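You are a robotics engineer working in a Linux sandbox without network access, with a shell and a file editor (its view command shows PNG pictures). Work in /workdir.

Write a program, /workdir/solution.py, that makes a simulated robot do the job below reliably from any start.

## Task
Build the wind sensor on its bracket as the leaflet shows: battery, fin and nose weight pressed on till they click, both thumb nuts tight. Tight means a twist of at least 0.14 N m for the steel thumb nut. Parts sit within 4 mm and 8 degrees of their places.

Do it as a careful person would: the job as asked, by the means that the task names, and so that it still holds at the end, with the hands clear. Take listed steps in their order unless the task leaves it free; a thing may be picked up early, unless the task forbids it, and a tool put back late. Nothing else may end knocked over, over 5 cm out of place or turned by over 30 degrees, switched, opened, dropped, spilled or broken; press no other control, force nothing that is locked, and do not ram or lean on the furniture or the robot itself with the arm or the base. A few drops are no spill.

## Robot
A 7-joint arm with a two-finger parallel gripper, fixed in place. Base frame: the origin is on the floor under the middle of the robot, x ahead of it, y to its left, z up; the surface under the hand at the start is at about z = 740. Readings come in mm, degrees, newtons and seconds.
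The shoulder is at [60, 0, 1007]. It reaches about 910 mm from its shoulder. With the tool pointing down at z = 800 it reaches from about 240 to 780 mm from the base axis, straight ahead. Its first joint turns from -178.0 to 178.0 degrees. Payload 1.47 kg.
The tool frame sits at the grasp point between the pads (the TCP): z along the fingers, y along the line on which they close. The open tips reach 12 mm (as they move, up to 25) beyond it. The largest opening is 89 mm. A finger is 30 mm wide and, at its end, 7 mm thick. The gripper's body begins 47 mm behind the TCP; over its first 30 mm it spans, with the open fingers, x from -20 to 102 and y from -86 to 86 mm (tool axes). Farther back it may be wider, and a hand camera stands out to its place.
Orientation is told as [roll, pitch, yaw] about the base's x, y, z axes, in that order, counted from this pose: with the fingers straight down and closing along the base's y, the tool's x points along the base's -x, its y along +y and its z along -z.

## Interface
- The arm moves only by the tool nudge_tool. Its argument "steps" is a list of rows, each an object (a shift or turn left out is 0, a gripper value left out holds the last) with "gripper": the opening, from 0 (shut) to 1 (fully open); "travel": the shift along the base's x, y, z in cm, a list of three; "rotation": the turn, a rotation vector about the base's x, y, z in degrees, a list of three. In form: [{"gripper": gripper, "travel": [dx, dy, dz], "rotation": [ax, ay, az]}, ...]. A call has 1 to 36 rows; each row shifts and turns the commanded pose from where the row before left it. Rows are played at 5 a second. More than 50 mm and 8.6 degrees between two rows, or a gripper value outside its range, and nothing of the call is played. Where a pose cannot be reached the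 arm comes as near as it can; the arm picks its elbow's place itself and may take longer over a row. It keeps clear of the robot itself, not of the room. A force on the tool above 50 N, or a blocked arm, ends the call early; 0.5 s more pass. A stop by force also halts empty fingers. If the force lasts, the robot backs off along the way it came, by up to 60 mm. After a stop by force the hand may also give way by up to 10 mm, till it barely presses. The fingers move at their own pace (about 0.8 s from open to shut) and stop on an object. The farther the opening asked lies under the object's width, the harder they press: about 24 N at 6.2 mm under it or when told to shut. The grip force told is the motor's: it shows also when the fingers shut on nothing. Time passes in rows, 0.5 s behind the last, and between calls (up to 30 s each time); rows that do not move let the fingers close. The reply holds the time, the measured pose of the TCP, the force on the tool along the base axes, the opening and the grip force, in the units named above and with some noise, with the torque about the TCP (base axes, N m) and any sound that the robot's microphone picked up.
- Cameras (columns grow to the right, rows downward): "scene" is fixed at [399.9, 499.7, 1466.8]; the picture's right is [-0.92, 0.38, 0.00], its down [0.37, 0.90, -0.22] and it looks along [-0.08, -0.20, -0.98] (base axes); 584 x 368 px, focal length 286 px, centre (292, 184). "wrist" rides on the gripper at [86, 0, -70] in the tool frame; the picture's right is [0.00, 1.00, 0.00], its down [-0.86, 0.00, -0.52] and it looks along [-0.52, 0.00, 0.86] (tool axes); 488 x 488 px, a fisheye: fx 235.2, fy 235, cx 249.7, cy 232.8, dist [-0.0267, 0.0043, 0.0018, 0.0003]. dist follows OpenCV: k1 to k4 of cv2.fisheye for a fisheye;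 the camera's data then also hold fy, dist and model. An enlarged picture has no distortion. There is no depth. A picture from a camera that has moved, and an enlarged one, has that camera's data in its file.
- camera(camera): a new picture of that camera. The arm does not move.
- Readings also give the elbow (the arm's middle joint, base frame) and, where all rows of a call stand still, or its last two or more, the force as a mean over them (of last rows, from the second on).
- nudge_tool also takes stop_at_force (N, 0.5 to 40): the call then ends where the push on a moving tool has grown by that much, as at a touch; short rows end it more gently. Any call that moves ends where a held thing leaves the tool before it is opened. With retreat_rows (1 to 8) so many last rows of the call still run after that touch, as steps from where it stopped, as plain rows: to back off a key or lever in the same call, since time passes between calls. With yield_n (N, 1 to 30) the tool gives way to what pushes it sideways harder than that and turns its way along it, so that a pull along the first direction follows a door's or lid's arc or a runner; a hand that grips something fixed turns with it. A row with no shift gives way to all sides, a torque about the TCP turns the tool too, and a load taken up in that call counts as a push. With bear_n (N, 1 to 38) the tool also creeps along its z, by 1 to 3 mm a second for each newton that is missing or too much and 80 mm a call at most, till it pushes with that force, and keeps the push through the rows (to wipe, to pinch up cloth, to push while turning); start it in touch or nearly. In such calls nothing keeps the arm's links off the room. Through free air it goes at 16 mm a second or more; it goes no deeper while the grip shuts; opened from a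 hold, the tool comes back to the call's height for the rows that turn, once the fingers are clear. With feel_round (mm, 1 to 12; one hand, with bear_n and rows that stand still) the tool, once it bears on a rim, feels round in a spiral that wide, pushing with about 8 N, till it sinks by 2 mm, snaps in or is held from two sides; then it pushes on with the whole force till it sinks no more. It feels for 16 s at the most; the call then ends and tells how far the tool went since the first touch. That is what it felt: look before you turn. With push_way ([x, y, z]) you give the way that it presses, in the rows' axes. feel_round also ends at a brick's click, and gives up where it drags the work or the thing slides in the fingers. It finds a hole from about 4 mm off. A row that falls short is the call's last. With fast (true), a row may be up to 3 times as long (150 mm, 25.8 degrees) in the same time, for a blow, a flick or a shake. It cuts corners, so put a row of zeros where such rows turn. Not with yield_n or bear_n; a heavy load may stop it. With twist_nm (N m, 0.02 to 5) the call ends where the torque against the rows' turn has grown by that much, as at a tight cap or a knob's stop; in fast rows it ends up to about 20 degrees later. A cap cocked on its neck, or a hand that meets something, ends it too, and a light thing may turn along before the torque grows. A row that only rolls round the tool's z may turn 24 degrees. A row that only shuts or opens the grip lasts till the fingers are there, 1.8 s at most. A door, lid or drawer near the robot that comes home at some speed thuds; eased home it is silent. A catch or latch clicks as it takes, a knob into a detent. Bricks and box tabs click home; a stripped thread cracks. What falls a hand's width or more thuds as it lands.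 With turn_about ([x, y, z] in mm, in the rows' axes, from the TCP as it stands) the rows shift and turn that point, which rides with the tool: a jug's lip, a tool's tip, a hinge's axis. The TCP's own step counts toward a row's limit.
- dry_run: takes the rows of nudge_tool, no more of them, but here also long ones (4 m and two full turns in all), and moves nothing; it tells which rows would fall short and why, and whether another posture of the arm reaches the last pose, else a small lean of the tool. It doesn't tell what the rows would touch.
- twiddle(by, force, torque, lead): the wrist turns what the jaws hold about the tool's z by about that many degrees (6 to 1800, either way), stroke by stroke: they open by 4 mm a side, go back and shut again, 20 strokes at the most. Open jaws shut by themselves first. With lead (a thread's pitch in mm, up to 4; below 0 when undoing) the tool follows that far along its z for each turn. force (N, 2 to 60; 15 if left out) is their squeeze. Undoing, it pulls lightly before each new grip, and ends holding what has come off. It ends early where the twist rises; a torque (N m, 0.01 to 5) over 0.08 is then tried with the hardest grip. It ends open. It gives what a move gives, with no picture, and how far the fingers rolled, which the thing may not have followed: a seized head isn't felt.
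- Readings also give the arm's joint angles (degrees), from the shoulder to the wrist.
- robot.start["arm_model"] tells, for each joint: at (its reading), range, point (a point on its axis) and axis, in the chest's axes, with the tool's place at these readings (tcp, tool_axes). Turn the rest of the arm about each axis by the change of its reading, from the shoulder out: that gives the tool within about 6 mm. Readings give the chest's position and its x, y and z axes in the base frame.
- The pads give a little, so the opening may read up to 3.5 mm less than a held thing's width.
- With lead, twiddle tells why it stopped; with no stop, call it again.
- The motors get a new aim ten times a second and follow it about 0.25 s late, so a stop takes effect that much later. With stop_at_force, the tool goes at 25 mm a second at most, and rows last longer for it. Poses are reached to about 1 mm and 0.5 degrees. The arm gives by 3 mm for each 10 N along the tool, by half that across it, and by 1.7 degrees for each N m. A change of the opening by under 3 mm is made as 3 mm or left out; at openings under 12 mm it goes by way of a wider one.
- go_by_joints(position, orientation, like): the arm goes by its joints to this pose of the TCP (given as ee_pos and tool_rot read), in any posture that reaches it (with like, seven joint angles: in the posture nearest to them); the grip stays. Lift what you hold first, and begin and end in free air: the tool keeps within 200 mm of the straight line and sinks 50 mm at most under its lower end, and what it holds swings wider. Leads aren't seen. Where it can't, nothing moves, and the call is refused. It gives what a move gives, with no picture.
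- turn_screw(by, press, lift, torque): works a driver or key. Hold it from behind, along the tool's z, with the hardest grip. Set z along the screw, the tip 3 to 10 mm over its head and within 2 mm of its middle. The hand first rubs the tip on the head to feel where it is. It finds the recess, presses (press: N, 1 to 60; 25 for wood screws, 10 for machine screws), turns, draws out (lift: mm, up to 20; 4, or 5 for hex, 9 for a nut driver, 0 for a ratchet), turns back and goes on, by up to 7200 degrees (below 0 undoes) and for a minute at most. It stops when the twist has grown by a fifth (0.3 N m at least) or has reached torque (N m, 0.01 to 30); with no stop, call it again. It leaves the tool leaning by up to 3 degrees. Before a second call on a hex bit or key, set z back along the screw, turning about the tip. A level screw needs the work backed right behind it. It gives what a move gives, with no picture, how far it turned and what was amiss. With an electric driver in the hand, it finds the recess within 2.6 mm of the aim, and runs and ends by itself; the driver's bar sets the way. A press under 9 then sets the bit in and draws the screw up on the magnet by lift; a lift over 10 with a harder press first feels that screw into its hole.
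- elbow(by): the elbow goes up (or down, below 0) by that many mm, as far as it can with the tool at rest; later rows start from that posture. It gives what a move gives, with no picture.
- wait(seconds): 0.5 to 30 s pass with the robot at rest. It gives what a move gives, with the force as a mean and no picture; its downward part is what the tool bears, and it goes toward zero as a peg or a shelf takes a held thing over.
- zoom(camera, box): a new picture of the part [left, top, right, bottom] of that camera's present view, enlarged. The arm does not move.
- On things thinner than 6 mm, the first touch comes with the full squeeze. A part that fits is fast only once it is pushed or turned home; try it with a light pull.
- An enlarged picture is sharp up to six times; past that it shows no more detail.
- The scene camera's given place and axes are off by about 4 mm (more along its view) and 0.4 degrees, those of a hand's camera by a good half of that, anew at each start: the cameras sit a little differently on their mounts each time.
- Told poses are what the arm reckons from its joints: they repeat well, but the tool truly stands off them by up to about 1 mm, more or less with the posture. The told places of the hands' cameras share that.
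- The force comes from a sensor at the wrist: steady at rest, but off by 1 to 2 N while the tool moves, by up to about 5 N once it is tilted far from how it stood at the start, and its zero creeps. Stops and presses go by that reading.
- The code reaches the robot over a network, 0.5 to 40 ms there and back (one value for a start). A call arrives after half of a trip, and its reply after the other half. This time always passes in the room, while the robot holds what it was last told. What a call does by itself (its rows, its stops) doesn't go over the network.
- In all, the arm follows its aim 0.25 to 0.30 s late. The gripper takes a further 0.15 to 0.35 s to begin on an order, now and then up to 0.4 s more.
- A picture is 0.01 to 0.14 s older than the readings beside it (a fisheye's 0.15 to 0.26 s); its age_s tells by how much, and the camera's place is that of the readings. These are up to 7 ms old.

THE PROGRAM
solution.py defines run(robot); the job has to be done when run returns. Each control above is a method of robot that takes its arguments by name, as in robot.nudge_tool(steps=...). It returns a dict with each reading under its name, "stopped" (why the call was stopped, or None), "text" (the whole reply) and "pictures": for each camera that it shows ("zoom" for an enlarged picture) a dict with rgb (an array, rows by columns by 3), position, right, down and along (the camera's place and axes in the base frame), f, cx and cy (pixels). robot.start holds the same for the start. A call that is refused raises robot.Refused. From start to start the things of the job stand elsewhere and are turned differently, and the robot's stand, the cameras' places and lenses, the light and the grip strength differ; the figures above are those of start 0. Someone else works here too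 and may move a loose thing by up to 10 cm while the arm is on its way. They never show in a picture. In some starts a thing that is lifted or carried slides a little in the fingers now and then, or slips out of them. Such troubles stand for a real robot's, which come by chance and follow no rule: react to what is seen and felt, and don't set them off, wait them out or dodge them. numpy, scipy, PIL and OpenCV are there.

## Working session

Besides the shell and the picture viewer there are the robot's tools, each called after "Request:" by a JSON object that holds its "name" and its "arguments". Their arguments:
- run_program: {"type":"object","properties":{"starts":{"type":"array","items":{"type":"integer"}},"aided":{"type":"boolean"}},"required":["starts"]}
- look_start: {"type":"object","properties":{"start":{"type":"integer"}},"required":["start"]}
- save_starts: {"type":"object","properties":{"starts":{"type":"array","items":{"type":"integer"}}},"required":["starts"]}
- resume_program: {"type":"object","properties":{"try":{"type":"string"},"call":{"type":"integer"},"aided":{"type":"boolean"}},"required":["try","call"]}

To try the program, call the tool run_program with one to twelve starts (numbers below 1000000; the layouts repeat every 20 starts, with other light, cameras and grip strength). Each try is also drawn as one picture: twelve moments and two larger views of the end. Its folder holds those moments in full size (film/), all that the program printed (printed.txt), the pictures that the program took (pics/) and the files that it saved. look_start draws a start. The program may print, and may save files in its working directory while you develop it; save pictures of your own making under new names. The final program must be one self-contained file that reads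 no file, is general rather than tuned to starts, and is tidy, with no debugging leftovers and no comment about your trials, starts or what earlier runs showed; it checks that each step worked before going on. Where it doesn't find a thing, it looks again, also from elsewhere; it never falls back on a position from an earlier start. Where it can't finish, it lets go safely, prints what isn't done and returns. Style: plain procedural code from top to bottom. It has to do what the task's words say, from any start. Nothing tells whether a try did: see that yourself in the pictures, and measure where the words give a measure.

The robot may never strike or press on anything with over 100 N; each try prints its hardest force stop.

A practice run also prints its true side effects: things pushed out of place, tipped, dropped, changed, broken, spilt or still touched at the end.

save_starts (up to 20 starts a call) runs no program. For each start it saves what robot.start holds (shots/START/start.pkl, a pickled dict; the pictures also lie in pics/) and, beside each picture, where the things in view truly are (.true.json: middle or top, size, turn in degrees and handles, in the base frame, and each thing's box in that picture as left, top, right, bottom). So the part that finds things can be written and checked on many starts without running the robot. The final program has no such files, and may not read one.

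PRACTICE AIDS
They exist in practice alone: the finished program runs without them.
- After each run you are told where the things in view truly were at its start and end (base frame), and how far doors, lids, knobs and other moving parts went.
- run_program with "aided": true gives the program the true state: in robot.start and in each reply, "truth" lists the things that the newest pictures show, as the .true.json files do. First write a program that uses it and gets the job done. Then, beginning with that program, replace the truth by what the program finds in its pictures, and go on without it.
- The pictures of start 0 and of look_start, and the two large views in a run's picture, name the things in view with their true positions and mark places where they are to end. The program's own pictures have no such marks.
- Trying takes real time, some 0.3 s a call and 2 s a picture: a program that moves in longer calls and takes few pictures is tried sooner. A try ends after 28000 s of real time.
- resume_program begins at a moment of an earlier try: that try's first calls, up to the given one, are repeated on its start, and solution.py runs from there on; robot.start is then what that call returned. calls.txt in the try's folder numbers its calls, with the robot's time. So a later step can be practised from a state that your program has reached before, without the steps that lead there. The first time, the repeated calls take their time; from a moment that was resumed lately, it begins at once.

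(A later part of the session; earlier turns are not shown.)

```bash
cd /workdir/dev; cat d_arm.py
```

```text
from c_fit import *
# ---------------------------------------------------------------- the arm

FULL_OPENING = 88.8
SWING = 115.0  # the first joint stays short of the mast behind the shoulder
POINTING_DOWN = turn(y=180)
ROLLS = np.arange(-170.0, 171.0, 4.0)
DETOURS = [([], 0, 0), ([0.5], 10, 112), ([0.5], -5, 112), ([0.25, 0.75], 0, 112), ([0, 0.5, 1], -12, 108)]
CAMERA = shift(85.7, 0, -70) @ turn(y=-31.15) @ turn(z=90)

arm = SimpleNamespace(robot=None, pose=None, joints=None, opening=FULL_OPENING, reply=None, mount=np.eye(4),
                      held=None, in_hand=None, width=None, clicks=0, at_rest=False, idle_force=np.zeros(3))
world = {}


class Trouble(Exception):
    """A step went wrong in a way that another try may put right."""


def note(reply):
    arm.reply, arm.joints, arm.opening = reply, np.array(reply["joint angles"], float), reply["width"]
    arm.clicks += any(word in str(reply.get("heard")) for word in ("snap", "click"))
    arm.pose, arm.at_rest = shift(*reply["ee_pos"]), False
    arm.pose[:3, :3] = Rotation.from_euler("xyz", reply["tool_rot"], degrees=True).as_matrix() @ POINTING_DOWN[:3, :3]
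    return reply


def learn_arm(robot):
    """Reads the arm's links from its model, as they stand with all joints at zero."""
    arm.robot = robot
    note(robot.start)
    model, chest = robot.start["arm_model"], shift(*robot.start["chest position"])
    chest[:3, :3] = np.array(robot.start["chest axes"]).T
    arm.zero, arm.limits = np.array(model["at"]), np.array(model["range"]).T
    arm.limits[:, 0] = arm.limits[:, 0].clip(-SWING, SWING)
    arm.points, arm.axes = apply(chest, model["point"]), unit(np.array(model["axis"]) @ chest[:3, :3].T)
    arm.start = arm.aim = arm.pose
    arm.shoulder = arm.points[0]
    T, points, axes = forward(np.zeros(7))
    arm.upper, arm.fore = points[3] - points[1], points[5] - points[3]
    unrolled = Rotation.from_rotvec(-ROLLS[:, None] * UP, degrees=True)
    arm.wrist, arm.hinge = unrolled.apply(apply(inverse(T), points[5])), unrolled.apply(axes[5] @ T[:3, :3])
    arm.lens = make_view(robot.start["pictures"]["wrist"])


def forward(joints):
    """The tool's pose, and a point and the axis of each joint."""
    turns = Rotation.from_rotvec(arm.axes * (joints - arm.zero)[:, None], degrees=True).as_matrix()
    T, points, axes = np.eye(4), np.zeros((7, 3)), np.zeros((7, 3))
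    for i in range(7):
        points[i], axes[i] = apply(T, arm.points[i]), T[:3, :3] @ arm.axes[i]
        T[:3, :3] = T[:3, :3] @ turns[i]
        T[:3, 3] = points[i] - T[:3, :3] @ arm.points[i]
    return T @ arm.start, points, axes


def postures(T, stretch=0.996):
    """The joint angles, with the elbow upright, that give this pose; the least twisted come first.

    Each roll of the last joint puts the wrist somewhere; it counts where the wrist's hinge
    then stands square to the forearm.
    """
    wrist, hinge = apply(T, arm.wrist) - arm.shoulder, arm.hinge @ T[:3, :3].T
    a, b, c = norm(arm.upper), norm(arm.fore), norm(wrist)
    if c.min() > stretch * (a + b):
        return []
    swing, slope = np.arctan2(wrist[:, 1], wrist[:, 0]), np.arctan2(norm(wrist[:, :2]), wrist[:, 2])
    upper = slope - np.arccos(((a * a + c * c - b * b) / (2 * a * c)).clip(-1, 1)) - np.arctan2(*arm.upper[::2])
    fore = slope + np.arccos(((b * b + c * c - a * a) / (2 * b * c)).clip(-1, 1)) - np.arctan2(*arm.fore[::2])
    along = np.c_[np.sin(fore) * np.cos(swing), np.sin(fore) * np.sin(swing), np.cos(fore)]
    side = np.c_[-np.sin(swing), np.cos(swing), 0 * swing]
    twist = np.arctan2((np.cross(side, hinge) * along).sum(1), (side * hinge).sum(1))
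    bend = np.arctan2((np.cross(along, T[:3, 2]) * hinge).sum(1), along @ T[:3, 2])
    table = np.c_[np.degrees(np.c_[swing, upper, 0 * swing, fore - upper, twist, bend]), ROLLS]
    miss, found = (along * hinge).sum(1), []
    for i in np.flatnonzero((miss[:-1] > 0) != (miss[1:] > 0)):
        share = miss[i] / (miss[i] - miss[i + 1])
        joints = wrap(table[i] + share * wrap(table[i + 1] - table[i]))
        within = (joints > arm.limits[0] + 4).all() and (joints < arm.limits[1] - 4).all()
        if within and c[i] + share * (c[i + 1] - c[i]) < stretch * (a + b):
            found.append(joints)
    return sorted(found, key=twistedness)


def twistedness(joints):
    return abs(joints[4]) / 90 + max(0, 22 - joints[5]) / 6 + (joints[6] / 130) ** 4


def azimuth(point):
    return heading(np.asarray(point) - arm.shoulder)


def reach_of(point):
    return norm((np.asarray(point) - arm.shoulder)[:2])


def tool_pose(point, yaw, lean=0.0, toward=0.0):
    """The tool at a point with its camera on the side away from yaw, its tip leaning toward a heading."""
    axis = np.array([np.sin(np.radians(toward)), -np.cos(np.radians(toward)), 0])
    return shift(*point) @ turn(*axis * lean) @ turn(z=yaw) @ POINTING_DOWN


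def obstacles(*ignored):
    points = [apply(item.pose, item.model.skin) for name, item in world.items() if name not in ignored + (arm.held,)]
    return np.vstack(points + [np.zeros((1, 3))])


@functools.cache
def hand_corners(opening):
    return np.array([corner for s in hand_solids(opening) for corner in itertools.product(*zip(s.lo, s.hi))])


def hand_height(T, opening):
    """How far the hand's lowest point is over the table."""
    return (hand_corners(opening) @ T[2, :3]).min() + T[2, 3] - TABLE


def clearance(T, joints, opening, points, load=None):
    """The least distance from the hand, the wrist and a load to the points and the table, whose height is well known."""
    solids = hand_solids(opening)
    local = apply(inverse(T), points)
    near = local[(abs(local - [25, 0, -80]) < [110, 110, 130]).all(1)]
    near[:, 1] = abs(near[:, 1])
    gaps = [25.0, -depth_in([s for s in solids if s.hi[1] > 0], near).max(initial=-25), 3 * hand_height(T, opening)]
    if load:
        model = world[load].model
        local = apply(inverse(arm.in_hand), local)
        gaps.append(-depth_in(model.solids, local[norm(local) < norm(model.skin).max() + 25]).max(initial=-25))
        gaps.append(lowest(model, T @ arm.in_hand) - TABLE)
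    _, at, _ = forward(joints)
    flange = apply(T, [0, 0, -200])
    centres = np.array([flange, (flange + at[5]) / 2] + [at[5] + share * (at[3] - at[5]) for share in (0, 0.25, 0.5)])
    return min(*gaps, cdist(centres, points).min() - 58, centres[:, 2].min() - TABLE - 58)


def rows_through(poses, opening=None):
    rows, last = [], arm.aim
    for T in poses:
        rows.append({"travel": ((T[:3, 3] - last[:3, 3]) / 10).tolist(),
                     "rotation": rotvec(T[:3, :3] @ last[:3, :3].T).tolist()})
        if opening is not None:
            rows[-1]["gripper"] = float(np.clip(opening / FULL_OPENING, 0, 1))
        last = T
    return rows


def between(A, B, step=25.0, swing=6.0):
    """Poses along the straight way from A to B."""
    v = offset(A, B)
    n = int(np.ceil(max(norm(v[:3]) / step, norm(v[3:]) / swing, 1e-3)))
    return [nudged(A, v * k / n) for k in range(1, n + 1)]


def play(poses, opening=None, **options):
    """Moves through the poses. Rows add to the commanded pose, which is never far from the measured one."""
    rows = rows_through(poses, opening)
    for first in range(0, len(rows), 36):
        reply = note(arm.robot.nudge_tool(steps=rows[first:first + 36], **options))
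        if reply["stopped"]:
            break
    lag = offset(arm.pose, poses[-1]).reshape(2, 3) * (not reply["stopped"] and "bear_n" not in options)
    arm.aim = nudged(arm.pose, (unit(lag) * np.minimum(norm(lag), [0.6, 0.4])[:, None]).ravel())
    return reply


def come_to_rest():
    """Pictures lag behind the readings, so the arm has to stand still before one is taken."""
    if not arm.at_rest:
        arm.idle_force = note(arm.robot.wait(seconds=0.6))["wrist_force"]
        arm.at_rest = True


def go_straight(T, step=25.0):
    if play(between(arm.aim, T, step))["stopped"]:
        raise Trouble("the hand met something")


def keeps_clear(way, points, room, ends):
    """Whether a way, as pairs of a pose and joint angles, has this much room; near the ends it may be tighter."""
    for T, joints in way or []:
        wanted = min([room] + [gap - 1 + 0.1 * max(0, norm(T[:3, 3] - end) - 30) for end, gap in ends])
        if clearance(T, joints, arm.opening, points, arm.held) < wanted:
            return False
    return bool(way)


def way_through(A, joints, poses):
    """The way from A through these poses; None where the arm can't follow it smoothly."""
    way = [(A, joints)]
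    for T in poses:
        joints = min(postures(T, 0.999), key=lambda other: abs(other - way[-1][1]).max(), default=None)
        if joints is None or abs(joints - way[-1][1]).max() > (25 if way[1:] else 45):
            return None
        way.append((T, joints))
    return way


def straight_way(A, joints, B):
    return way_through(A, joints, between(A, B, 12, 4))


def joint_way(a, b):
    """The way of a move by the joints; None where the robot wouldn't take it as it is."""
    share = np.linspace(0, 1, int(abs((b - a) / [1.5, 1.5, 2, 1.5, 3, 3, 6]).max()) + 2)
    way = [(forward(joints)[0], joints) for joints in a + share[:, None] * (b - a)]
    path = np.array([T[:3, 3] for T, _ in way])
    chord = path[0] + share[:, None] * (path[-1] - path[0])
    return way if norm(path - chord).max() < 170 and path[:, 2].min() > min(path[0, 2], path[-1, 2]) - 40 else None


def exits(T, joints, is_clear):
    """Ways from a pose up into more room, each higher than the last, as legs that go straight or by the joints."""
    sideways = [apply(turn(z=azimuth(T[:3, 3]) + angle), [1, 0, 0]) for angle in (180, 135, -135, 90, -90, 45, -45, 0)]
    directions = [UP, -T[:3, 2]] + [UP + slant * side for slant in (0.35, 0.9) for side in sideways]
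    found = [("straight", [(T, joints)])]
    for lift in (50, 110, 190):
        rise = np.clip(860 + lift - T[2, 3], 0, lift)
        legs = itertools.chain(
            (("straight", straight_way(T, joints, shift(*rise * way) @ T)) for way in directions),
            (("joints", joint_way(joints, joints + rise / 12 * np.array([aside, -1 - bend / 2, 0, bend, 0, 0, 0])))
             for bend, aside in itertools.product((0, 1, 2), (0, -0.5, 0.5))))
        found += itertools.islice((leg for leg in legs if is_clear(leg[1])), int(rise > 5))
    return found


def ways_to(T, points, room):
    """Clear ways from here to T, simplest first, as lists of legs."""
    v, goals = offset(arm.pose, T), postures(T, 0.999)
    gaps = [clearance(T, goal, arm.opening, points, arm.held) for goal in goals]
    ends = [(arm.pose[:3, 3], clearance(arm.pose, arm.joints, arm.opening, points, arm.held)),
            (T[:3, 3], max(gaps + [0.0]))]
    is_clear = lambda way: keeps_clear(way, points, room, ends)
    if norm(v[:3]) < 130 and norm(v[3:]) < 30 and is_clear(straight_way(arm.pose, arm.joints, T)):
        yield [("straight", straight_way(arm.pose, arm.joints, T))]
    outs = exits(arm.pose, arm.joints, is_clear)
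    for goal in (goal for goal, gap in zip(goals, gaps) if gap > ends[1][1] - 1):
        pairs = sorted(itertools.product(outs, exits(T, goal, is_clear)), key=lambda pair: len(pair[0][1] + pair[1][1]))
        for detour, (out, (kind, back)) in itertools.product(DETOURS, pairs):
            stops = stops_between(out[1][-1][1], back[-1][1], *detour)
            legs = [joint_way(*pair) for pair in zip(stops, stops[1:])]
            if all(legs) and all(map(is_clear, legs)):
                yield [out] + [("joints", leg) for leg in legs] + [(kind, back[::-1])]


def stops_between(a, b, shares, upper, elbow):
    """Postures from a to b; those in between have the hand drawn in and held high."""
    stops = [a + share * (b - a) for share in shares]
    for stop in stops:
        stop[1:4] = upper, 0, elbow
        stop[5] = np.clip(stop[5], -25, 25) if abs(b[4] - a[4]) > 60 else stop[5]
    return [a, *stops, b]


def follow(kind, way):
    T, joints = way[-1]
    if kind == "joints":
        angles = Rotation.from_matrix((T @ inverse(POINTING_DOWN))[:3, :3]).as_euler("xyz", degrees=True)
        reply = note(arm.robot.go_by_joints(position=T[:3, 3].tolist(), orientation=angles.tolist(), like=joints.tolist()))
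        arm.aim = arm.pose if reply["stopped"] else T
    elif kind == "rows":
        reply = play([pose for (A, _), (B, _) in zip(way, way[1:]) for pose in between(A, B)], stop_at_force=15)
    elif abs(offset(way[0][0], T)).max() > 0.01:
        reply = play(between(arm.aim, T))
    else:
        return
    if reply["stopped"]:
        raise Trouble(f"stopped on the way ({reply['stopped']})")


def travel(T):
    """Goes to T through free air. If the robot refuses one way after another, the first is felt along row by row."""
    points = obstacles()
    for passed_over, by_rows in ((0, False), (1, False), (3, False), (0, True)):
        ways = (legs for room in (16, 5, 1.5) for legs in ways_to(T, points, room))
        legs = next(itertools.islice(ways, passed_over, None), [])
        if not legs and not passed_over:
            break
        try:
            for kind, way in legs:
                follow("rows" if by_rows else kind, way)
        except arm.robot.Refused:
            continue
        if legs and norm(arm.pose[:3, 3] - T[:3, 3]) > 5:
            raise Trouble("the arm falls short")
        if legs:
            return
    raise Trouble("no free way for the hand")


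# ---------------------------------------------------------------- looking

def hand_view(picture):
    """A view from the hand camera, tied to the tool's pose and corrected for how the camera sits."""
    view = make_view(picture)
    view.tool = view.pose @ inverse(CAMERA)
    view.tool[:3, 3] = arm.pose[:3, 3]
    view.told = view.tool @ CAMERA
    view.pose = view.told @ arm.mount
    view.blockers = [(fingers(arm.opening), view.tool)]
    return view


def fingers(opening):
    """The solids of the hand that show in its camera."""
    return hand_solids(opening)[5:] + hand_solids(opening)[:1]


def snap(points, margin=8.0):
    """An enlarged picture from the hand camera that takes in these points."""
    come_to_rest()
    arm.lens.pose = arm.pose @ CAMERA
    points = np.atleast_2d(points)
    pixels = project(arm.lens, points)
    half = np.ptp(pixels, axis=0).max() / 2 + margin * arm.lens.f / norm(points - arm.lens.pose[:3, 3]).min()
    half = np.clip(half, 28, 150)
    middle = np.clip((pixels.min(0) + pixels.max(0)) / 2, half + 10, 478 - half)
    reply = arm.robot.zoom(camera="wrist", box=[int(round(v)) for v in np.r_[middle - half, middle + half]])
    view = hand_view(reply["pictures"]["zoom"])
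    keep_view(view, reply)  # DBG
    return view


def looking_at(point, yaw, distance, lean=0.0, toward=0.0, slant=22.0):
    """The tool pose that has the point at this distance from the camera, slant degrees off the tool's z."""
    T = tool_pose(point, yaw, lean, toward)
    sight = np.array([-np.sin(np.radians(slant)), 0, np.cos(np.radians(slant))])
    return T @ shift(*-(CAMERA[:3, 3] + distance * sight))
```

```bash
cd /workdir/dev; cat e_hand.py f_find.py
```

```text
from d_arm import *
# ---------------------------------------------------------------- measuring things

STANDING = (2, 2, 0.7, 0, 0, 4)
LOOSE = (3, 3, 3, 4, 4, 4)
HELD = (1.5, 1.5, 1.5, 4, 4, 4)
SEEN, CLEARLY_SEEN = 0.6, 0.88


def kind_of(name):
    return name.rstrip(" 123")


def riders_of(base):
    """The parts that turn with the hub or the vane."""
    return [name for name, item in world.items() if item.base == base != "bracket"]


def others_than(*names):
    return [(item.model.solids, item.pose) for name, item in world.items() if name not in names]


def in_sight(points, T, *names):
    """The share of these points, on the named things, that nothing hides from the camera of a tool at T."""
    arm.lens.pose = T @ CAMERA
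    near = [(solids, pose) for solids, pose in others_than(arm.held, *names) if norm(pose[:3, 3] - points[0]) < 330]
    return seen(arm.lens, points, near).mean()


def body_of(name):
    """Some points all over a thing."""
    item = world[name]
    return apply(item.pose, item.model.skin[::1 + len(item.model.skin) // 30])


def put(name, pose):
    """Notes where a thing is now, with what rides on it."""
    for rider in riders_of(name):
        world[rider].pose = pose @ inverse(world[name].pose) @ world[rider].pose
    world[name].pose = pose


def carry_along():
    if arm.held:
        put(arm.held, arm.pose @ arm.in_hand)


def picture_of(name, margin=6.0):
    come_to_rest()
    carry_along()
    item = world[name]
    return snap(apply(item.pose, item.model.skin), margin)


def pivoted(T, frame, axis, angles):
    """The poses that T takes when it is turned by these angles about an axis of a frame."""
    return [frame @ turn(**{axis: angle}) @ inverse(frame) @ T for angle in angles]


def rest_of(item):
    """Of the ways in which a thing can rest, the number of the one nearest to how it lies."""
    return int(np.argmax([rest[2, :3] @ item.pose[2, :3] for rest in item.model.rests]))


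def level_frame(model, rest):
    """The frame in the middle of a model that is level when it rests like this."""
    return shift(*model.skin.mean(0)) @ turn(*-rotvec(rest))


def measure(name, views, spread, turnings=((np.eye(4), "z", [0]),), reach=8.0, enough=CLEARLY_SEEN, ways=np.eye(3)[:2], **options):
    """Fits a thing to views; tells whether it was seen. While the fit is poor, searches through one turning after the other.

    A turning is a frame that rides on the thing, an axis of that frame and the angles to try.
    """
    item, others = world[name], others_than(name, *riders_of(name))
    riders = [(world[rider].model, inverse(item.pose) @ world[rider].pose) for rider in riders_of(name)]
    model = SimpleNamespace(**{**vars(item.model), "riders": riders})
    best = fit(model, item.pose, views, spread, 3.0, others, **options)
    for frame, axis, angles in turnings:
        if best.support < enough:
            guesses = [T for start in (best.pose, item.pose) for T in pivoted(start, start @ frame, axis, angles)]
            found = search(model, guesses, views, spread, reach, others, ways, **options)
            best = found if (found.support - best.support) * found.count > 6 else best
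    say('measure', name, views[0].n, offset(item.pose, best.pose), 'support %.2f' % best.support, best.count)  # DBG
    if best.support > SEEN:
        put(name, best.pose)
    return best.support > SEEN


def label_side(T, view):
    """Which end of a battery at T has the lettering: 1 for its top, -1 for its bottom, 0 if the view doesn't tell."""
    for side, z in ((1, 32), (-1, 0)):
        points = apply(T, np.mgrid[-13:13:27j, -4:4:9j, z:z + 1].reshape(3, -1).T)
        if side * T[:3, 2] @ unit(view.pose[:3, 3] - points[0]) > 0.25 and seen(view, points).mean() > 0.9:
            blue, white = np.percentile(sample(view.rgb, project(view, points))[:, 0] + 8, (30, 92))
            return side if white > 1.45 * blue else -side
    return 0


def right_way_up(model, T, view):
    return T @ shift(z=32) @ HEAD if model is BATTERY and label_side(T, view) < 0 else T


def measure_on_table(name):
    item, view = world[name], picture_of(name)
    level = level_frame(item.model, item.model.rests[rest_of(item)])
    spread = STANDING if lean_of(item.pose @ level) < 0.01 and item.model is not CUP else LOOSE
    seen_there = measure(name, [view], spread, [(level, "z", range(-12, 13, 3))], about=level)
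    item.pose = right_way_up(item.model, item.pose, view)
    return seen_there


def measure_in_hand():
    """Finds how the held part sits between the fingers now."""
    item, views = world[arm.held], [picture_of(arm.held)]
    pads = inverse(item.pose) @ arm.pose @ shift(z=tip_of(arm.opening) - 5)
    turnings = [(pads, "y", range(-30, 31, 3))]
    if item.model is CUP:
        turnings += [(shift(*BOWL.centre), axis, range(-24, 25, 3)) for axis in "yxzy"]
    if item.model is VANE:
        turnings += [(np.eye(4), "z", np.arange(-21, 22, 1.5)), (pads, "y", np.arange(-21, 22, 1.5))]
        views.append(snap(apply(item.pose, BOSS)))
    if not (arm.opening > arm.width / 2 and measure(arm.held, views, HELD, turnings, ways=arm.pose[:3, [0, 2]].T, about=pads,
                                                    squeezed=views[0].tool if item.model is CUP else None)):
        raise Trouble(f"the {arm.held} isn't seen in the hand")
    arm.in_hand = inverse(arm.pose) @ item.pose


def measure_base(base, focus=None):
    """Measures the bracket, or the hub or the vane with what rides on it, from where the hand is."""
    item = world[base]
    views = [] if focus is None else [snap(apply(item.pose, focus), 6)]
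    if base == "bracket":
        return measure(base, views, (2, 2, 0.5, 0, 0, 0), reach=4, enough=0.75)
    turning = np.eye(4), "z", np.arange(-30, 31, 1 if base == "vane" else 3)
    nodding = shift(z=14), "y", range(-4, 5, 2)
    return measure(base, [picture_of(base, 14)] + views, (0.8, 0.8, 0.6, 1, 1.5, 3), [nodding, turning], 1.25, 0.75,
                   about=shift(z=14), axle=apply(world["bracket"].pose, AXLES[base]))


# ---------------------------------------------------------------- taking and leaving

def set_grip(opening):
    return play([arm.aim], opening)


def feel_to(T, force, step=2.0):
    """Goes straight toward T until it pushes with this force; gives the distance that is left."""
    play(between(arm.aim, T, step, 2), stop_at_force=force)
    return norm(arm.pose[:3, 3] - T[:3, 3])


def bear_down(force, rows=8, **options):
    return play([arm.aim] * rows, bear_n=float(np.clip(force + arm.idle_force[2], 1, 38)), push_way=[0, 0, -1], **options)


def hover(name, grip):
    set_grip(grip.opening)
    travel(world[name].pose @ grip.tool @ shift(z=-40))


def take_hold(name, grip):
    """From just over a thing, goes down to it and shuts the fingers on it."""
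    goal = world[name].pose @ grip.tool
    go_straight(goal @ shift(z=-28))
    if feel_to(goal, 6, 4) > 3:
        go_straight(goal @ shift(z=-40), 10)
        raise Trouble(f"the fingers met something on the way to the {name}")
    arm.width = grip.width
    set_grip(0)
    if not max(2, grip.width - 5) < arm.opening < grip.width + 3 + 0.5 * abs(grip.askew):
        let_go()
        raise Trouble(f"the fingers missed the {name}")


def start_carrying(name, grip):
    arm.held, arm.in_hand = name, inverse(arm.pose) @ world[name].pose @ grip.tool @ inverse(grip.shut)


def let_go():
    carry_along()
    set_grip(max(arm.width, arm.opening) + 10)
    arm.held = arm.width = None
    feel_to(arm.aim @ shift(z=-40), 15, 8)
from e_hand import *
# ---------------------------------------------------------------- finding things

CELL, SPAN = 2.0, 560
# Ranges of lightness, warmth and redness, as logarithms of ratios to the table's colour.
SHADES = {"grey": [(-1.0, 9), (-0.8, -0.11), (-9, 9)], "black": [(-9, -0.8), (-0.6, 0.15), (-9, 9)],
          "white": [(-0.55, 9), (-0.35, -0.08), (-9, 9)], "blue": [(-9, 9), (-9, -0.33), (-9, 9)],
          "brass": [(-9, 9), (0.2, 9), (-9, -0.12)], "wood": [(-9, 9), (0.2, 9), (-0.3, 0.3)],
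          "red": [(-9, 9), (0.3, 9), (0.25, 9)]}
KINDS = {"bracket": (BRACKET, "grey black"), "cup stand": (CUP_STAND, "wood"),
         "fin stand": (FIN_STAND, "wood"), "fin": (FIN, "red"), "vane": (VANE, "grey"), "hub": (HUB, "grey"), "cup": (CUP, "black"),
         "battery": (BATTERY, "blue"), "nose": (NOSE, "brass"), "nut": (NUT, "white"), "bearing": (BEARING, "grey")}
STANDS = ["cup stand", "fin stand"]
STANCES = [(490, 350, 15), (620, 280, 25), (330, 280, 20), (720, 230, 25)]
table_top = []
chance = np.random.default_rng(0)


def largest_part(mask):
    labels, count = ndimage.label(mask)
    return labels == np.bincount(labels.ravel(), minlength=2)[1:].argmax() + 1


def table_map(view):
    """Lays a wide view flat on the table: its colours, where the top is bare and where something lies on it."""
    eye, steps = view.pose[:3, 3], np.arange(-SPAN, SPAN, CELL)
    grid = np.stack(np.meshgrid(eye[0] + steps, eye[1] + steps, TABLE), -1)[:, :, 0]
    pixels = project(view, grid)
    logs = np.log(cv2.GaussianBlur(sample(view.rgb, pixels), (0, 0), 0.7) + 8)
    shown = ndimage.binary_erosion(seen(view, grid.reshape(-1, 3)).reshape(grid.shape[:2])
                                   & (norm(pixels - view.middle) < 1.1 * view.f), iterations=3)
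    tone = logs @ np.array([[1 / 3, 1, 1], [1 / 3, 0, -2], [1 / 3, -1, 1]])
    light = tone[..., 0]
    smooth = ndimage.maximum_filter(light, 7) - ndimage.minimum_filter(light, 7) < 0.16
    plain = largest_part(shown & smooth & (tone[..., 1] > 0.15) & (light > np.percentile(light, 90) - 0.6))
    if plain.sum() * CELL ** 2 < 30000:
        return None
    tone = tone - np.median(tone[plain], 0)
    like = (norm(tone[..., 1:]) < 0.12) & (abs(tone[..., 0] + 0.1) < 0.42)
    bare = largest_part(ndimage.binary_opening(shown & like))
    top = cv2.fillConvexPoly(np.zeros(bare.shape, np.uint8), cv2.convexHull(cv2.findNonZero(bare.astype(np.uint8))), 1)
    return SimpleNamespace(eye=eye, grid=grid, tone=tone, shown=shown, bare=bare, top=ndimage.binary_erosion(top, iterations=3))


def cells_of(chart, points):
    """Where points show on a table map, as its columns and rows."""
    ray = points - chart.eye
    return (ray[..., :2] * ((TABLE - chart.eye[2]) / ray[..., 2:].clip(max=-20)) + SPAN) / CELL


def covered(chart, items, margin):
    """The cells of a table map that these things hide."""
    mask = np.zeros(chart.bare.shape, np.uint8)
    for item in items:
        for solid in item.model.solids:
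            cells = cells_of(chart, apply(item.pose, skin([solid], norm(solid.hi - solid.lo) / 6)))
            cv2.fillConvexPoly(mask, cv2.convexHull(np.round(cells).astype(np.int32)), 1)
    return ndimage.distance_transform_edt(mask == 0) * CELL <= margin


def likeness(chart, shades):
    """How well each cell has one of the shades, from 0 to 1."""
    ranges = np.array([SHADES[shade] for shade in shades.split()])[:, None, None]
    inside_by = np.minimum(chart.tone - ranges[..., 0], ranges[..., 1] - chart.tone) / [0.4, 0.12, 0.15]
    return (inside_by.min(-1).max(0) + 0.5).clip(0, 1)


def best_spots(chart, probes, spots, yaws):
    """For each yaw, the best of the spots for a thing whose probes, pairs of points and a map, should all score high."""
    found = []
    for yaw in yaws:
        score = 1
        for points, values in probes:
            cells = cells_of(chart, spots[:, None] + apply(turn(z=yaw), points))
            cells = np.round(cells).astype(int).clip(0, len(values) - 1)
            score = score * values[cells[..., 1], cells[..., 0]].mean(1)
        found.append((score.max(), upright(spots[score.argmax()], yaw)))
    return sorted(found, key=lambda pair: -pair[0])


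def leaflet_pose(chart):
    """The leaflet is light along its foot and sides, and has bare table next to them."""
    foot = shift(*BOARD[:3, 3] * [1, 1, 0])
    probes = []
    for k, values in ((9, 1.0 * (chart.shown & ~chart.bare & (chart.tone[..., 0] > -0.4) & (chart.tone[..., 1] < 0))), (-9, 1.0 * chart.bare)):
        for edge in ([line((-200, k, 0), (200, k, 0), 20)], [line((x, 10, 0), (x, 70, 0), 6) for x in (k - 210, 210 - k)]):
            probes.append((apply(inverse(foot) @ BOARD, np.vstack(edge)[:, :3]), cv2.GaussianBlur(values, (0, 0), 3.5)))
    border = ndimage.maximum_filter(probes[0][1], 9) * ndimage.maximum_filter(chart.bare, 9) > 0.3
    if not border[::3, ::3].any():
        return 0.0, None
    _, T = best_spots(chart, probes, chart.grid[::3, ::3][border[::3, ::3]], azimuth(chart.eye) - 90 + np.arange(-80, 81, 2))[0]
    score, T = best_spots(chart, probes, chart.grid[norm(chart.grid - T[:3, 3]) < 25], yaw_of(T) + np.arange(-3, 3.1, 0.5))[0]
    return score, T @ inverse(foot)


def yaws_of(model, rest):
    """The yaws to try for a thing that rests like this: the longer it is, the closer together."""
    size = np.ptp(apply(rest, model.skin)[:, :2], axis=0).max()
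    return np.arange(0, max(model.symmetry if lean_of(rest) < 1 else 360, 1), np.clip(round(400 / size), 2, 10))


def coarse_poses(chart, kind, rest, values):
    """Scores and poses, best first, in which a thing resting like this would cover cells with high values."""
    model = KINDS[kind][0]
    points = apply(rest, model.skin)
    middle = np.r_[np.median(points[:, :2], 0), 0]
    probes = [(chance.permutation(points)[:90] - middle, values)]
    size = np.ptp(points[:, :2], axis=0).max()
    stride = 1 + int(size / 100)
    cells = chart.grid[::stride, ::stride][ndimage.maximum_filter(values, 9)[::stride, ::stride] > 0.3]
    height, under_eye = chart.eye[2] - TABLE, np.r_[chart.eye[:2], TABLE]
    spots = cells + (under_eye - cells) * np.median(points[:, 2]) / height
    spots = spots[norm(spots - under_eye) < 1.15 * height]
    if not len(spots):
        return []
    around = np.mgrid[-1:1:40j, -1:1:40j, :1].reshape(3, -1).T * (size * 0.7 + 25) + np.median(points, 0)
    gap = cdist(around[:, :2], points[:, :2]).min(1)
    probes.append((around[abs(gap - 18) < 6][::3] - middle, 1 - 0.6 * values))
    return [(score, T @ shift(*-middle) @ rest) for score, T in best_spots(chart, probes, spots, yaws_of(model, rest))]


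def poses_in_stand(chart):
    """Scores and poses, best first, of the fin either way round in its stand."""
    if "fin stand" not in world:
        return []
    stand = world["fin stand"].pose
    probes = [(apply(FIN.rests[0], FIN.skin[::5]), likeness(chart, "red") * chart.shown)]
    return [(score, T @ FIN.rests[0]) for score, T in best_spots(chart, probes, stand[None, :3, 3], yaw_of(stand) + np.array([0, 180]))]


def wide_look(T):
    """Goes to T and maps the table from there; None where it can't. Notes where the top has room to spare."""
    try:
        travel(T)
    except Trouble:
        return None
    come_to_rest()
    reply = arm.robot.camera(camera="wrist")
    view = hand_view(reply["pictures"]["wrist"])
    keep_view(view, reply, "wrist")  # DBG
    chart = table_map(view)
    if chart:
        roomy = ndimage.distance_transform_edt(chart.bare) * CELL > 30
        table_top.extend(chart.grid[::10, ::10][roomy[::10, ::10]])
    return chart


def overlook(bearing, reach=490, height=350, lean=15):
    """A tool pose high over the table, on this bearing from the shoulder."""
    bearing = np.clip(bearing, 8 - SWING, SWING - 8)
    point = apply(upright(arm.shoulder * [1, 1, 0], bearing), [reach, 0, TABLE + height])
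    return tool_pose(point, bearing + 180, lean, bearing)


def merit(found):
    return (found.support - 0.55) * np.sqrt(found.count)


def pick_out(kind, chart, free, fallen):
    """Tries the likeliest place for a thing in an enlarged picture; gives the best fit there, or None."""
    model, shades = KINDS[kind]
    values = cv2.GaussianBlur(np.maximum(likeness(chart, shades), 0.35 * fallen * ~chart.bare) * free, (0, 0), 1.2)
    rests = model.rests if fallen else model.rests[:1]
    lists = [poses_in_stand(chart) if rest is FIN.rests[0] else coarse_poses(chart, kind, rest, values) for rest in rests]
    score, best = max((pair for poses in lists for pair in poses), key=lambda pair: pair[0], default=(0, None))
    if score < 0.25:
        return None
    middle, fits = model.skin.mean(0), []
    view = snap(apply(best, model.skin), 12 + 8 * fallen)
    spread = {"bracket": (2, 2, 3, 0.5, 0.5, 2), "cup": LOOSE}.get(kind, STANDING)
    for rest, poses in zip(rests, lists):
        near = [(s, T) for s, T in poses if s > 0.5 * score and norm(apply(T, middle) - apply(best, middle)) < 30]
        if near:
            guesses = [T for s, T in near[:72] if s > 0.75 * near[0][0]]
            fits.append(search(model, guesses, [view], spread, 10, others_than(), about=level_frame(model, rest)))
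            say('pick_out', kind, view.n, len(fits), '%.2f %.2f' % (near[0][0], fits[-1].support), fits[-1].count, len(guesses), fits[-1].pose[:3, 3], fits[-1].pose[2, :3])  # DBG
    return max(fits, key=merit)


def survey(T, names, fallen):
    """Looks from T for those of these things whose places aren't known."""
    chart = wide_look(T)
    if chart is None:
        return
    unknown = chart.top & chart.shown & ~covered(chart, world.values(), 4)
    for kind in KINDS:
        free, misses = unknown.copy(), 0
        while misses < 3 and (name := next((n for n in names if kind_of(n) == kind and n not in world), None)):
            found = pick_out(kind, chart, free, fallen and kind not in STANDS)
            if found is None:
                break
            item = SimpleNamespace(model=KINDS[kind][0], pose=found.pose, base=None)
            hides = covered(chart, [item], 4)
            free &= ~hides
            if found.support > (0.55 if kind in ["bracket"] + STANDS else 0.65) and found.count > 20:
                world[name], unknown = item, unknown & ~hides
            else:
                misses += 1


def find(names, bearing, fallen=False):
    """Looks for the missing ones of these things from one place after another; tells whether all were found."""
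    stands = STANDS if "bracket" in world else []
    for by, stance in sorted(itertools.product((0, -32, 32, -64, 64), STANCES), key=lambda way: STANCES.index(way[1]) + abs(way[0]) / 30):
        if any(name not in world for name in names) and abs(bearing + by) < SWING + 16:
            survey(overlook(bearing + by + chance.uniform(-6, 6), *stance), [*names, *stands], fallen)
    return all(name in world for name in names)
```

```bash
cd /workdir/dev; cat g_plan.py
```

```text
from f_find import *
# ---------------------------------------------------------------- grips

def grip_at(tool, width, cost, askew=0.0, about=np.eye(4)):
    """A grip; one that comes at the part askew, about an upright line, turns it square as it shuts."""
    return SimpleNamespace(tool=about @ turn(z=askew) @ inverse(about) @ tool, shut=tool, width=width, askew=askew,
                           opening=width + 13 + 0.8 * abs(askew), cost=cost + abs(askew) / 2)


def pinch(point, yaw, lean, width, cost=0.0, aside=None, askew=0.0):
    """A grip from above on the upright line through a point, with the pads reaching down to that point.

    The fingers close along yaw + 90 and lean about that line; their middle may be set aside.
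    """
    aside = np.clip(lean / 3, -9, 9) if aside is None else aside
    lift = (15 - aside * np.sign(lean)) * abs(np.sin(np.radians(lean)))
    tool = shift(*point) @ shift(z=lift) @ turn(z=yaw) @ POINTING_DOWN @ turn(y=lean) @ shift(aside, 0, -tip_of(width))
    return grip_at(tool, width, cost + abs(lean) / 5, askew, shift(*point))


def across(frame, width, depth, cost, askew=0.0):
    """A grip that closes along a frame's y and comes along its z, till the tips are depth beyond its origin."""
    return grip_at(frame @ shift(z=depth - tip_of(width)), width, cost, askew, shift(*frame[:3, 3]))


def rim_grip(spin, lean, flip, side=-90, depth=5.0):
    """A grip across a cup's rim, from the side of its mouth unless told otherwise, spun away from the line of its peg."""
    frame = shift(*BOWL.centre) @ turn(y=spin) @ turn(x=side) @ turn(y=lean) @ turn(z=flip)
    return across(frame, 40, depth, abs(spin) / 10 + abs(lean) / 15)


def edge_grip(height, lean, flip, askew=0.0, depth=7.0):
    """A grip on the fin from edge to edge, where they run side by side."""
    frame = shift(0.43 * height, 0, height) @ turn(y=23) @ turn(x=lean) @ POINTING_DOWN @ turn(z=90 + flip)
    return across(frame, 33, depth + abs(askew) / 4, 8 + abs(lean) / 20, askew)


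def fallen_grips(kind):
    """Grips from all round, for a part that doesn't stand upright."""
    product, circle_of = itertools.product, lambda step: range(0, 360, step)
    if kind == "cup":
        return [rim_grip(spin, lean, flip, 90, depth) for spin, lean, flip, depth
                in product(range(-30, 31, 15), (-2.3, 2.3), (0, 180), (0, -1, -2))]
    if kind == "fin":
        return [edge_grip(height, lean, flip, 0, 1.3) for height, lean, flip in product((28, 34), (-90, 90), (0, 180))]
    lines = {"battery": [(upright((0, 0, 16), yaw), 22 + yaw % 180 / 6.4) for yaw in circle_of(90)],
             "vane": [(shift(x, 0, 6) @ side, 11.8) for x in (30, 50) for side in (SIDE, OTHER_SIDE)]}.get(kind)
    if lines is None:
        z, width = {"bearing": (11, 22), "hub": (6.6, 56), "nut": (9.5, 27.8), "nose": (8, 20)}[kind]
        lines = [(upright((0, 0, z), yaw), width) for yaw in circle_of(15)]
    return [across(frame @ turn(y=lean), width, depth, (7 - depth) / 2)
            for (frame, width), lean, depth in product(lines, circle_of(9), (7, 3, 0, -3))]


def standing_grips(kind, fine):
    product = itertools.product
    yaws, leans = (range(0, 360, 6), range(-60, 61, 5)) if fine else (range(0, 360, 15), range(-40, 41, 8))
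    if kind == "cup":
        angles = range(-60, 61, 6) if fine else range(-45, 46, 15)
        return [rim_grip(*way) for way in product(angles, angles, (0, 180))]
    if kind == "fin":
        skews = (0, -5, 5, -10, 10, -15, 15) if fine else (0,)
        return ([pinch((x, 0, z), yaw, lean, 4, (z - 16) / 5, askew=askew) for (x, z), yaw, lean, askew
                 in product([(4, 16), (9, 26), (14, 38), (16, 50)], (0, 180), range(-84, 85, 6), skews)]
                + [edge_grip(*way) for way in product((30, 36), range(-90, 91, 6), (0, 180), skews)])
    if kind == "battery":
        return [pinch((0, 0, 15), yaw, lean, 22 + yaw % 180 / 6.4, yaw % 180 / 90) for yaw, lean in product(range(0, 360, 90), leans)]
    z, width = {"bearing": (13, 22), "hub": (15.5, 18), "vane": (13.5, 20), "nut": (4.5, 27.8), "nose": (4, 20)}[kind]
    grips = [pinch((0, 0, z), yaw, lean, width) for yaw, lean in product(yaws, leans)]
    if fine:
        grips += [pinch((0, 0, z + higher), yaw, lean, width, 2 + higher / 2, aside) for higher, yaw, lean, aside
                  in product((0, 4), range(0, 360, 10), range(-50, 51, 10), (-9, 0, 9)) if higher or aside]
    if kind == "vane":
        grips += [pinch((x, 0, 2), yaw, lean, 11.8, x / 15) for x, yaw, lean in product((28, 60), (0, 180), leans)]
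    return grips


@functools.cache
def grips_for(kind, use):
    """The grips for a kind of part, cheapest first: to fit it, plain ones, fine ones for tight places, or for a fallen one."""
    if use == "fallen":
        grips = fallen_grips(kind)
    elif use == "fit" and kind == "nut":
        grips = [pinch((0, 0, 4.5), yaw, lean, 27.8, 0.6 * abs(lean), 0) for yaw in range(0, 360, 15) for lean in range(-8, 9, 2)]
    else:
        grips = standing_grips(kind, use == "fine" or (use == "fit" and kind == "fin"))
    return sorted(grips, key=lambda grip: grip.cost)


# ---------------------------------------------------------------- planning

tried = collections.Counter()


def way_is_clear(way, opening, points):
    return bool(way) and all(clearance(*stop, opening, points) > 1 for stop in way[1::2] + way[-1:])


def stance(T, opening, points, lift=0.0):
    """How awkward it is for the arm to work at this pose, and its joint angles there. Infinite where it can't.

    The hand has to be able to draw back along its fingers, and to rise by lift.
    """
    best = np.inf, None
    for joints in postures(T) if hand_height(T, opening) > 0.3 else []:
        gap = clearance(T, joints, opening, points)
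        cost = twistedness(joints) + max(0, 8 - gap) / 1.5
        if gap > 1 and cost < best[0]:
            back, up = straight_way(T, joints, T @ shift(z=-40)), straight_way(T, joints, shift(z=lift) @ T)
            if up and way_is_clear(back, opening, points):
                cost += max(0, 48 - min(joints[3], back[-1][1][3] + 5, up[-1][1][3] + 5)) / 5
                best = min(best, (cost, joints), key=lambda pair: pair[0])
    return best


def ways_out(name, points):
    """The shortest level shifts after which a part, which may lie under something, can be lifted."""
    item = world[name]
    points = points[norm(points - item.pose[:3, 3]) < norm(item.model.skin).max() + 160]

    def gap(v):
        return -depth_in(item.model.solids, apply(inverse(shift(*v) @ item.pose), points)).max(initial=-25)

    found, now = [], gap(0 * UP)
    for far, angle in [(0, 0)] + list(itertools.product((15, 30, 45, 60), range(0, 360, 30))):
        v = apply(turn(z=angle), [far, 0, 0])
        if (all(gap(v * share + 2 * UP) > min(now, 1) - 1 for share in np.linspace(0, 1, far // 7 + 1))
                and all(gap(v + z * UP) > min(now + z / 15 - 2, 3) for z in range(6, 61, 6))):
            found.append(v)
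            if far == 0 or len(found) == 8:
                break
    return found


def way_out(T, joints, width, shifts, points):
    """The first of these shifts that the hand can follow as well, and then rise."""
    for v in shifts:
        aside = shift(*v + 2 * UP) @ T
        if way_is_clear(way_through(T, joints, between(T, aside, 8) + between(aside, shift(z=22) @ aside, 8)), width, points):
            return v
    return None


def best_grip(name, places, use, limit=np.inf, lift=20.0):
    """The cheapest grip with which a part can be taken where it lies and set in one of the places."""
    item, points, plan, known = world[name], obstacles(name), None, {}
    shifts = ways_out(name, points)
    for grip in grips_for(kind_of(name), use) if shifts and places else []:
        T = item.pose @ grip.tool
        if grip.cost >= limit - 0.3:
            break
        if (hand_height(T, grip.width) < 0.4 or all(hand_height(place @ grip.shut, grip.width) < 0.4 for place in places)
                or len(places) == 1 and not postures(places[0] @ grip.shut)):
            continue
        cost, joints = stance(T, grip.opening, points)
        cost += grip.cost + 2 * tried[name, id(grip)]
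        if cost < limit - 0.3:
            cost += 6 * (1 - in_sight(body_of(name), T @ shift(z=-40), name))
        out = way_out(T, joints, grip.width, shifts, points) if cost < limit - 0.3 else None
        for place in places if out is not None else []:
            key = np.round(place @ grip.shut, 2).tobytes()
            known[key] = known.get(key) or stance(place @ grip.shut, grip.width + 10, points, lift)
            if cost + known[key][0] < limit - 0.1:
                limit = cost + known[key][0]
                plan = SimpleNamespace(cost=limit, name=name, grip=grip, place=place, out=out)
    return plan


def spun(T, symmetry):
    """All the poses in which a thing looks as it does at T."""
    return [T @ turn(z=angle) for angle in range(0, 360, symmetry or 30)]


def spare_places(name, rest, rise):
    """Poses just over the bare table, well within reach and away from the sensor, from which a part comes to rest."""
    item, spots = world[name], np.array(table_top)
    points = np.vstack([obstacles(name)[::5], apply(world["bracket"].pose, SENSOR.skin)])
    gaps = cdist(spots[:, :2], points[:, :2]).min(1)
    costs = (abs(norm((spots - arm.shoulder)[:, :2]) - 500) / 60 + norm(spots - item.pose[:3, 3]) / 200
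             + (90 - gaps).clip(min=0) / 6 + (abs(np.array([azimuth(spot) for spot in spots])) - 95).clip(min=0))
    rests = spun(item.model.rests[rest], item.model.symmetry if rest else 360)
    rise -= min(5, lowest(item.model, rests[0]))
    foot, chosen, places = apply(rests[0], item.model.skin[::7]) * [1, 1, 0], [], []
    for spot in spots[np.argsort(costs)[:600]]:
        if len(chosen) < 3 and all(norm(spot - other) > 80 for other in chosen):
            poses = [upright(spot, yaw) @ shift(*-foot.mean(0)) for yaw in range(0, 360, 30)]
            poses = [shift(z=rise) @ T @ R for T in poses if cdist(apply(T, foot), spots).min(1).max() < 30
                     and cdist(apply(T, foot)[:, :2], points[:, :2]).min() > 30 for R in rests]
            chosen, places = chosen + [spot] * bool(poses), places + poses
    return places
```

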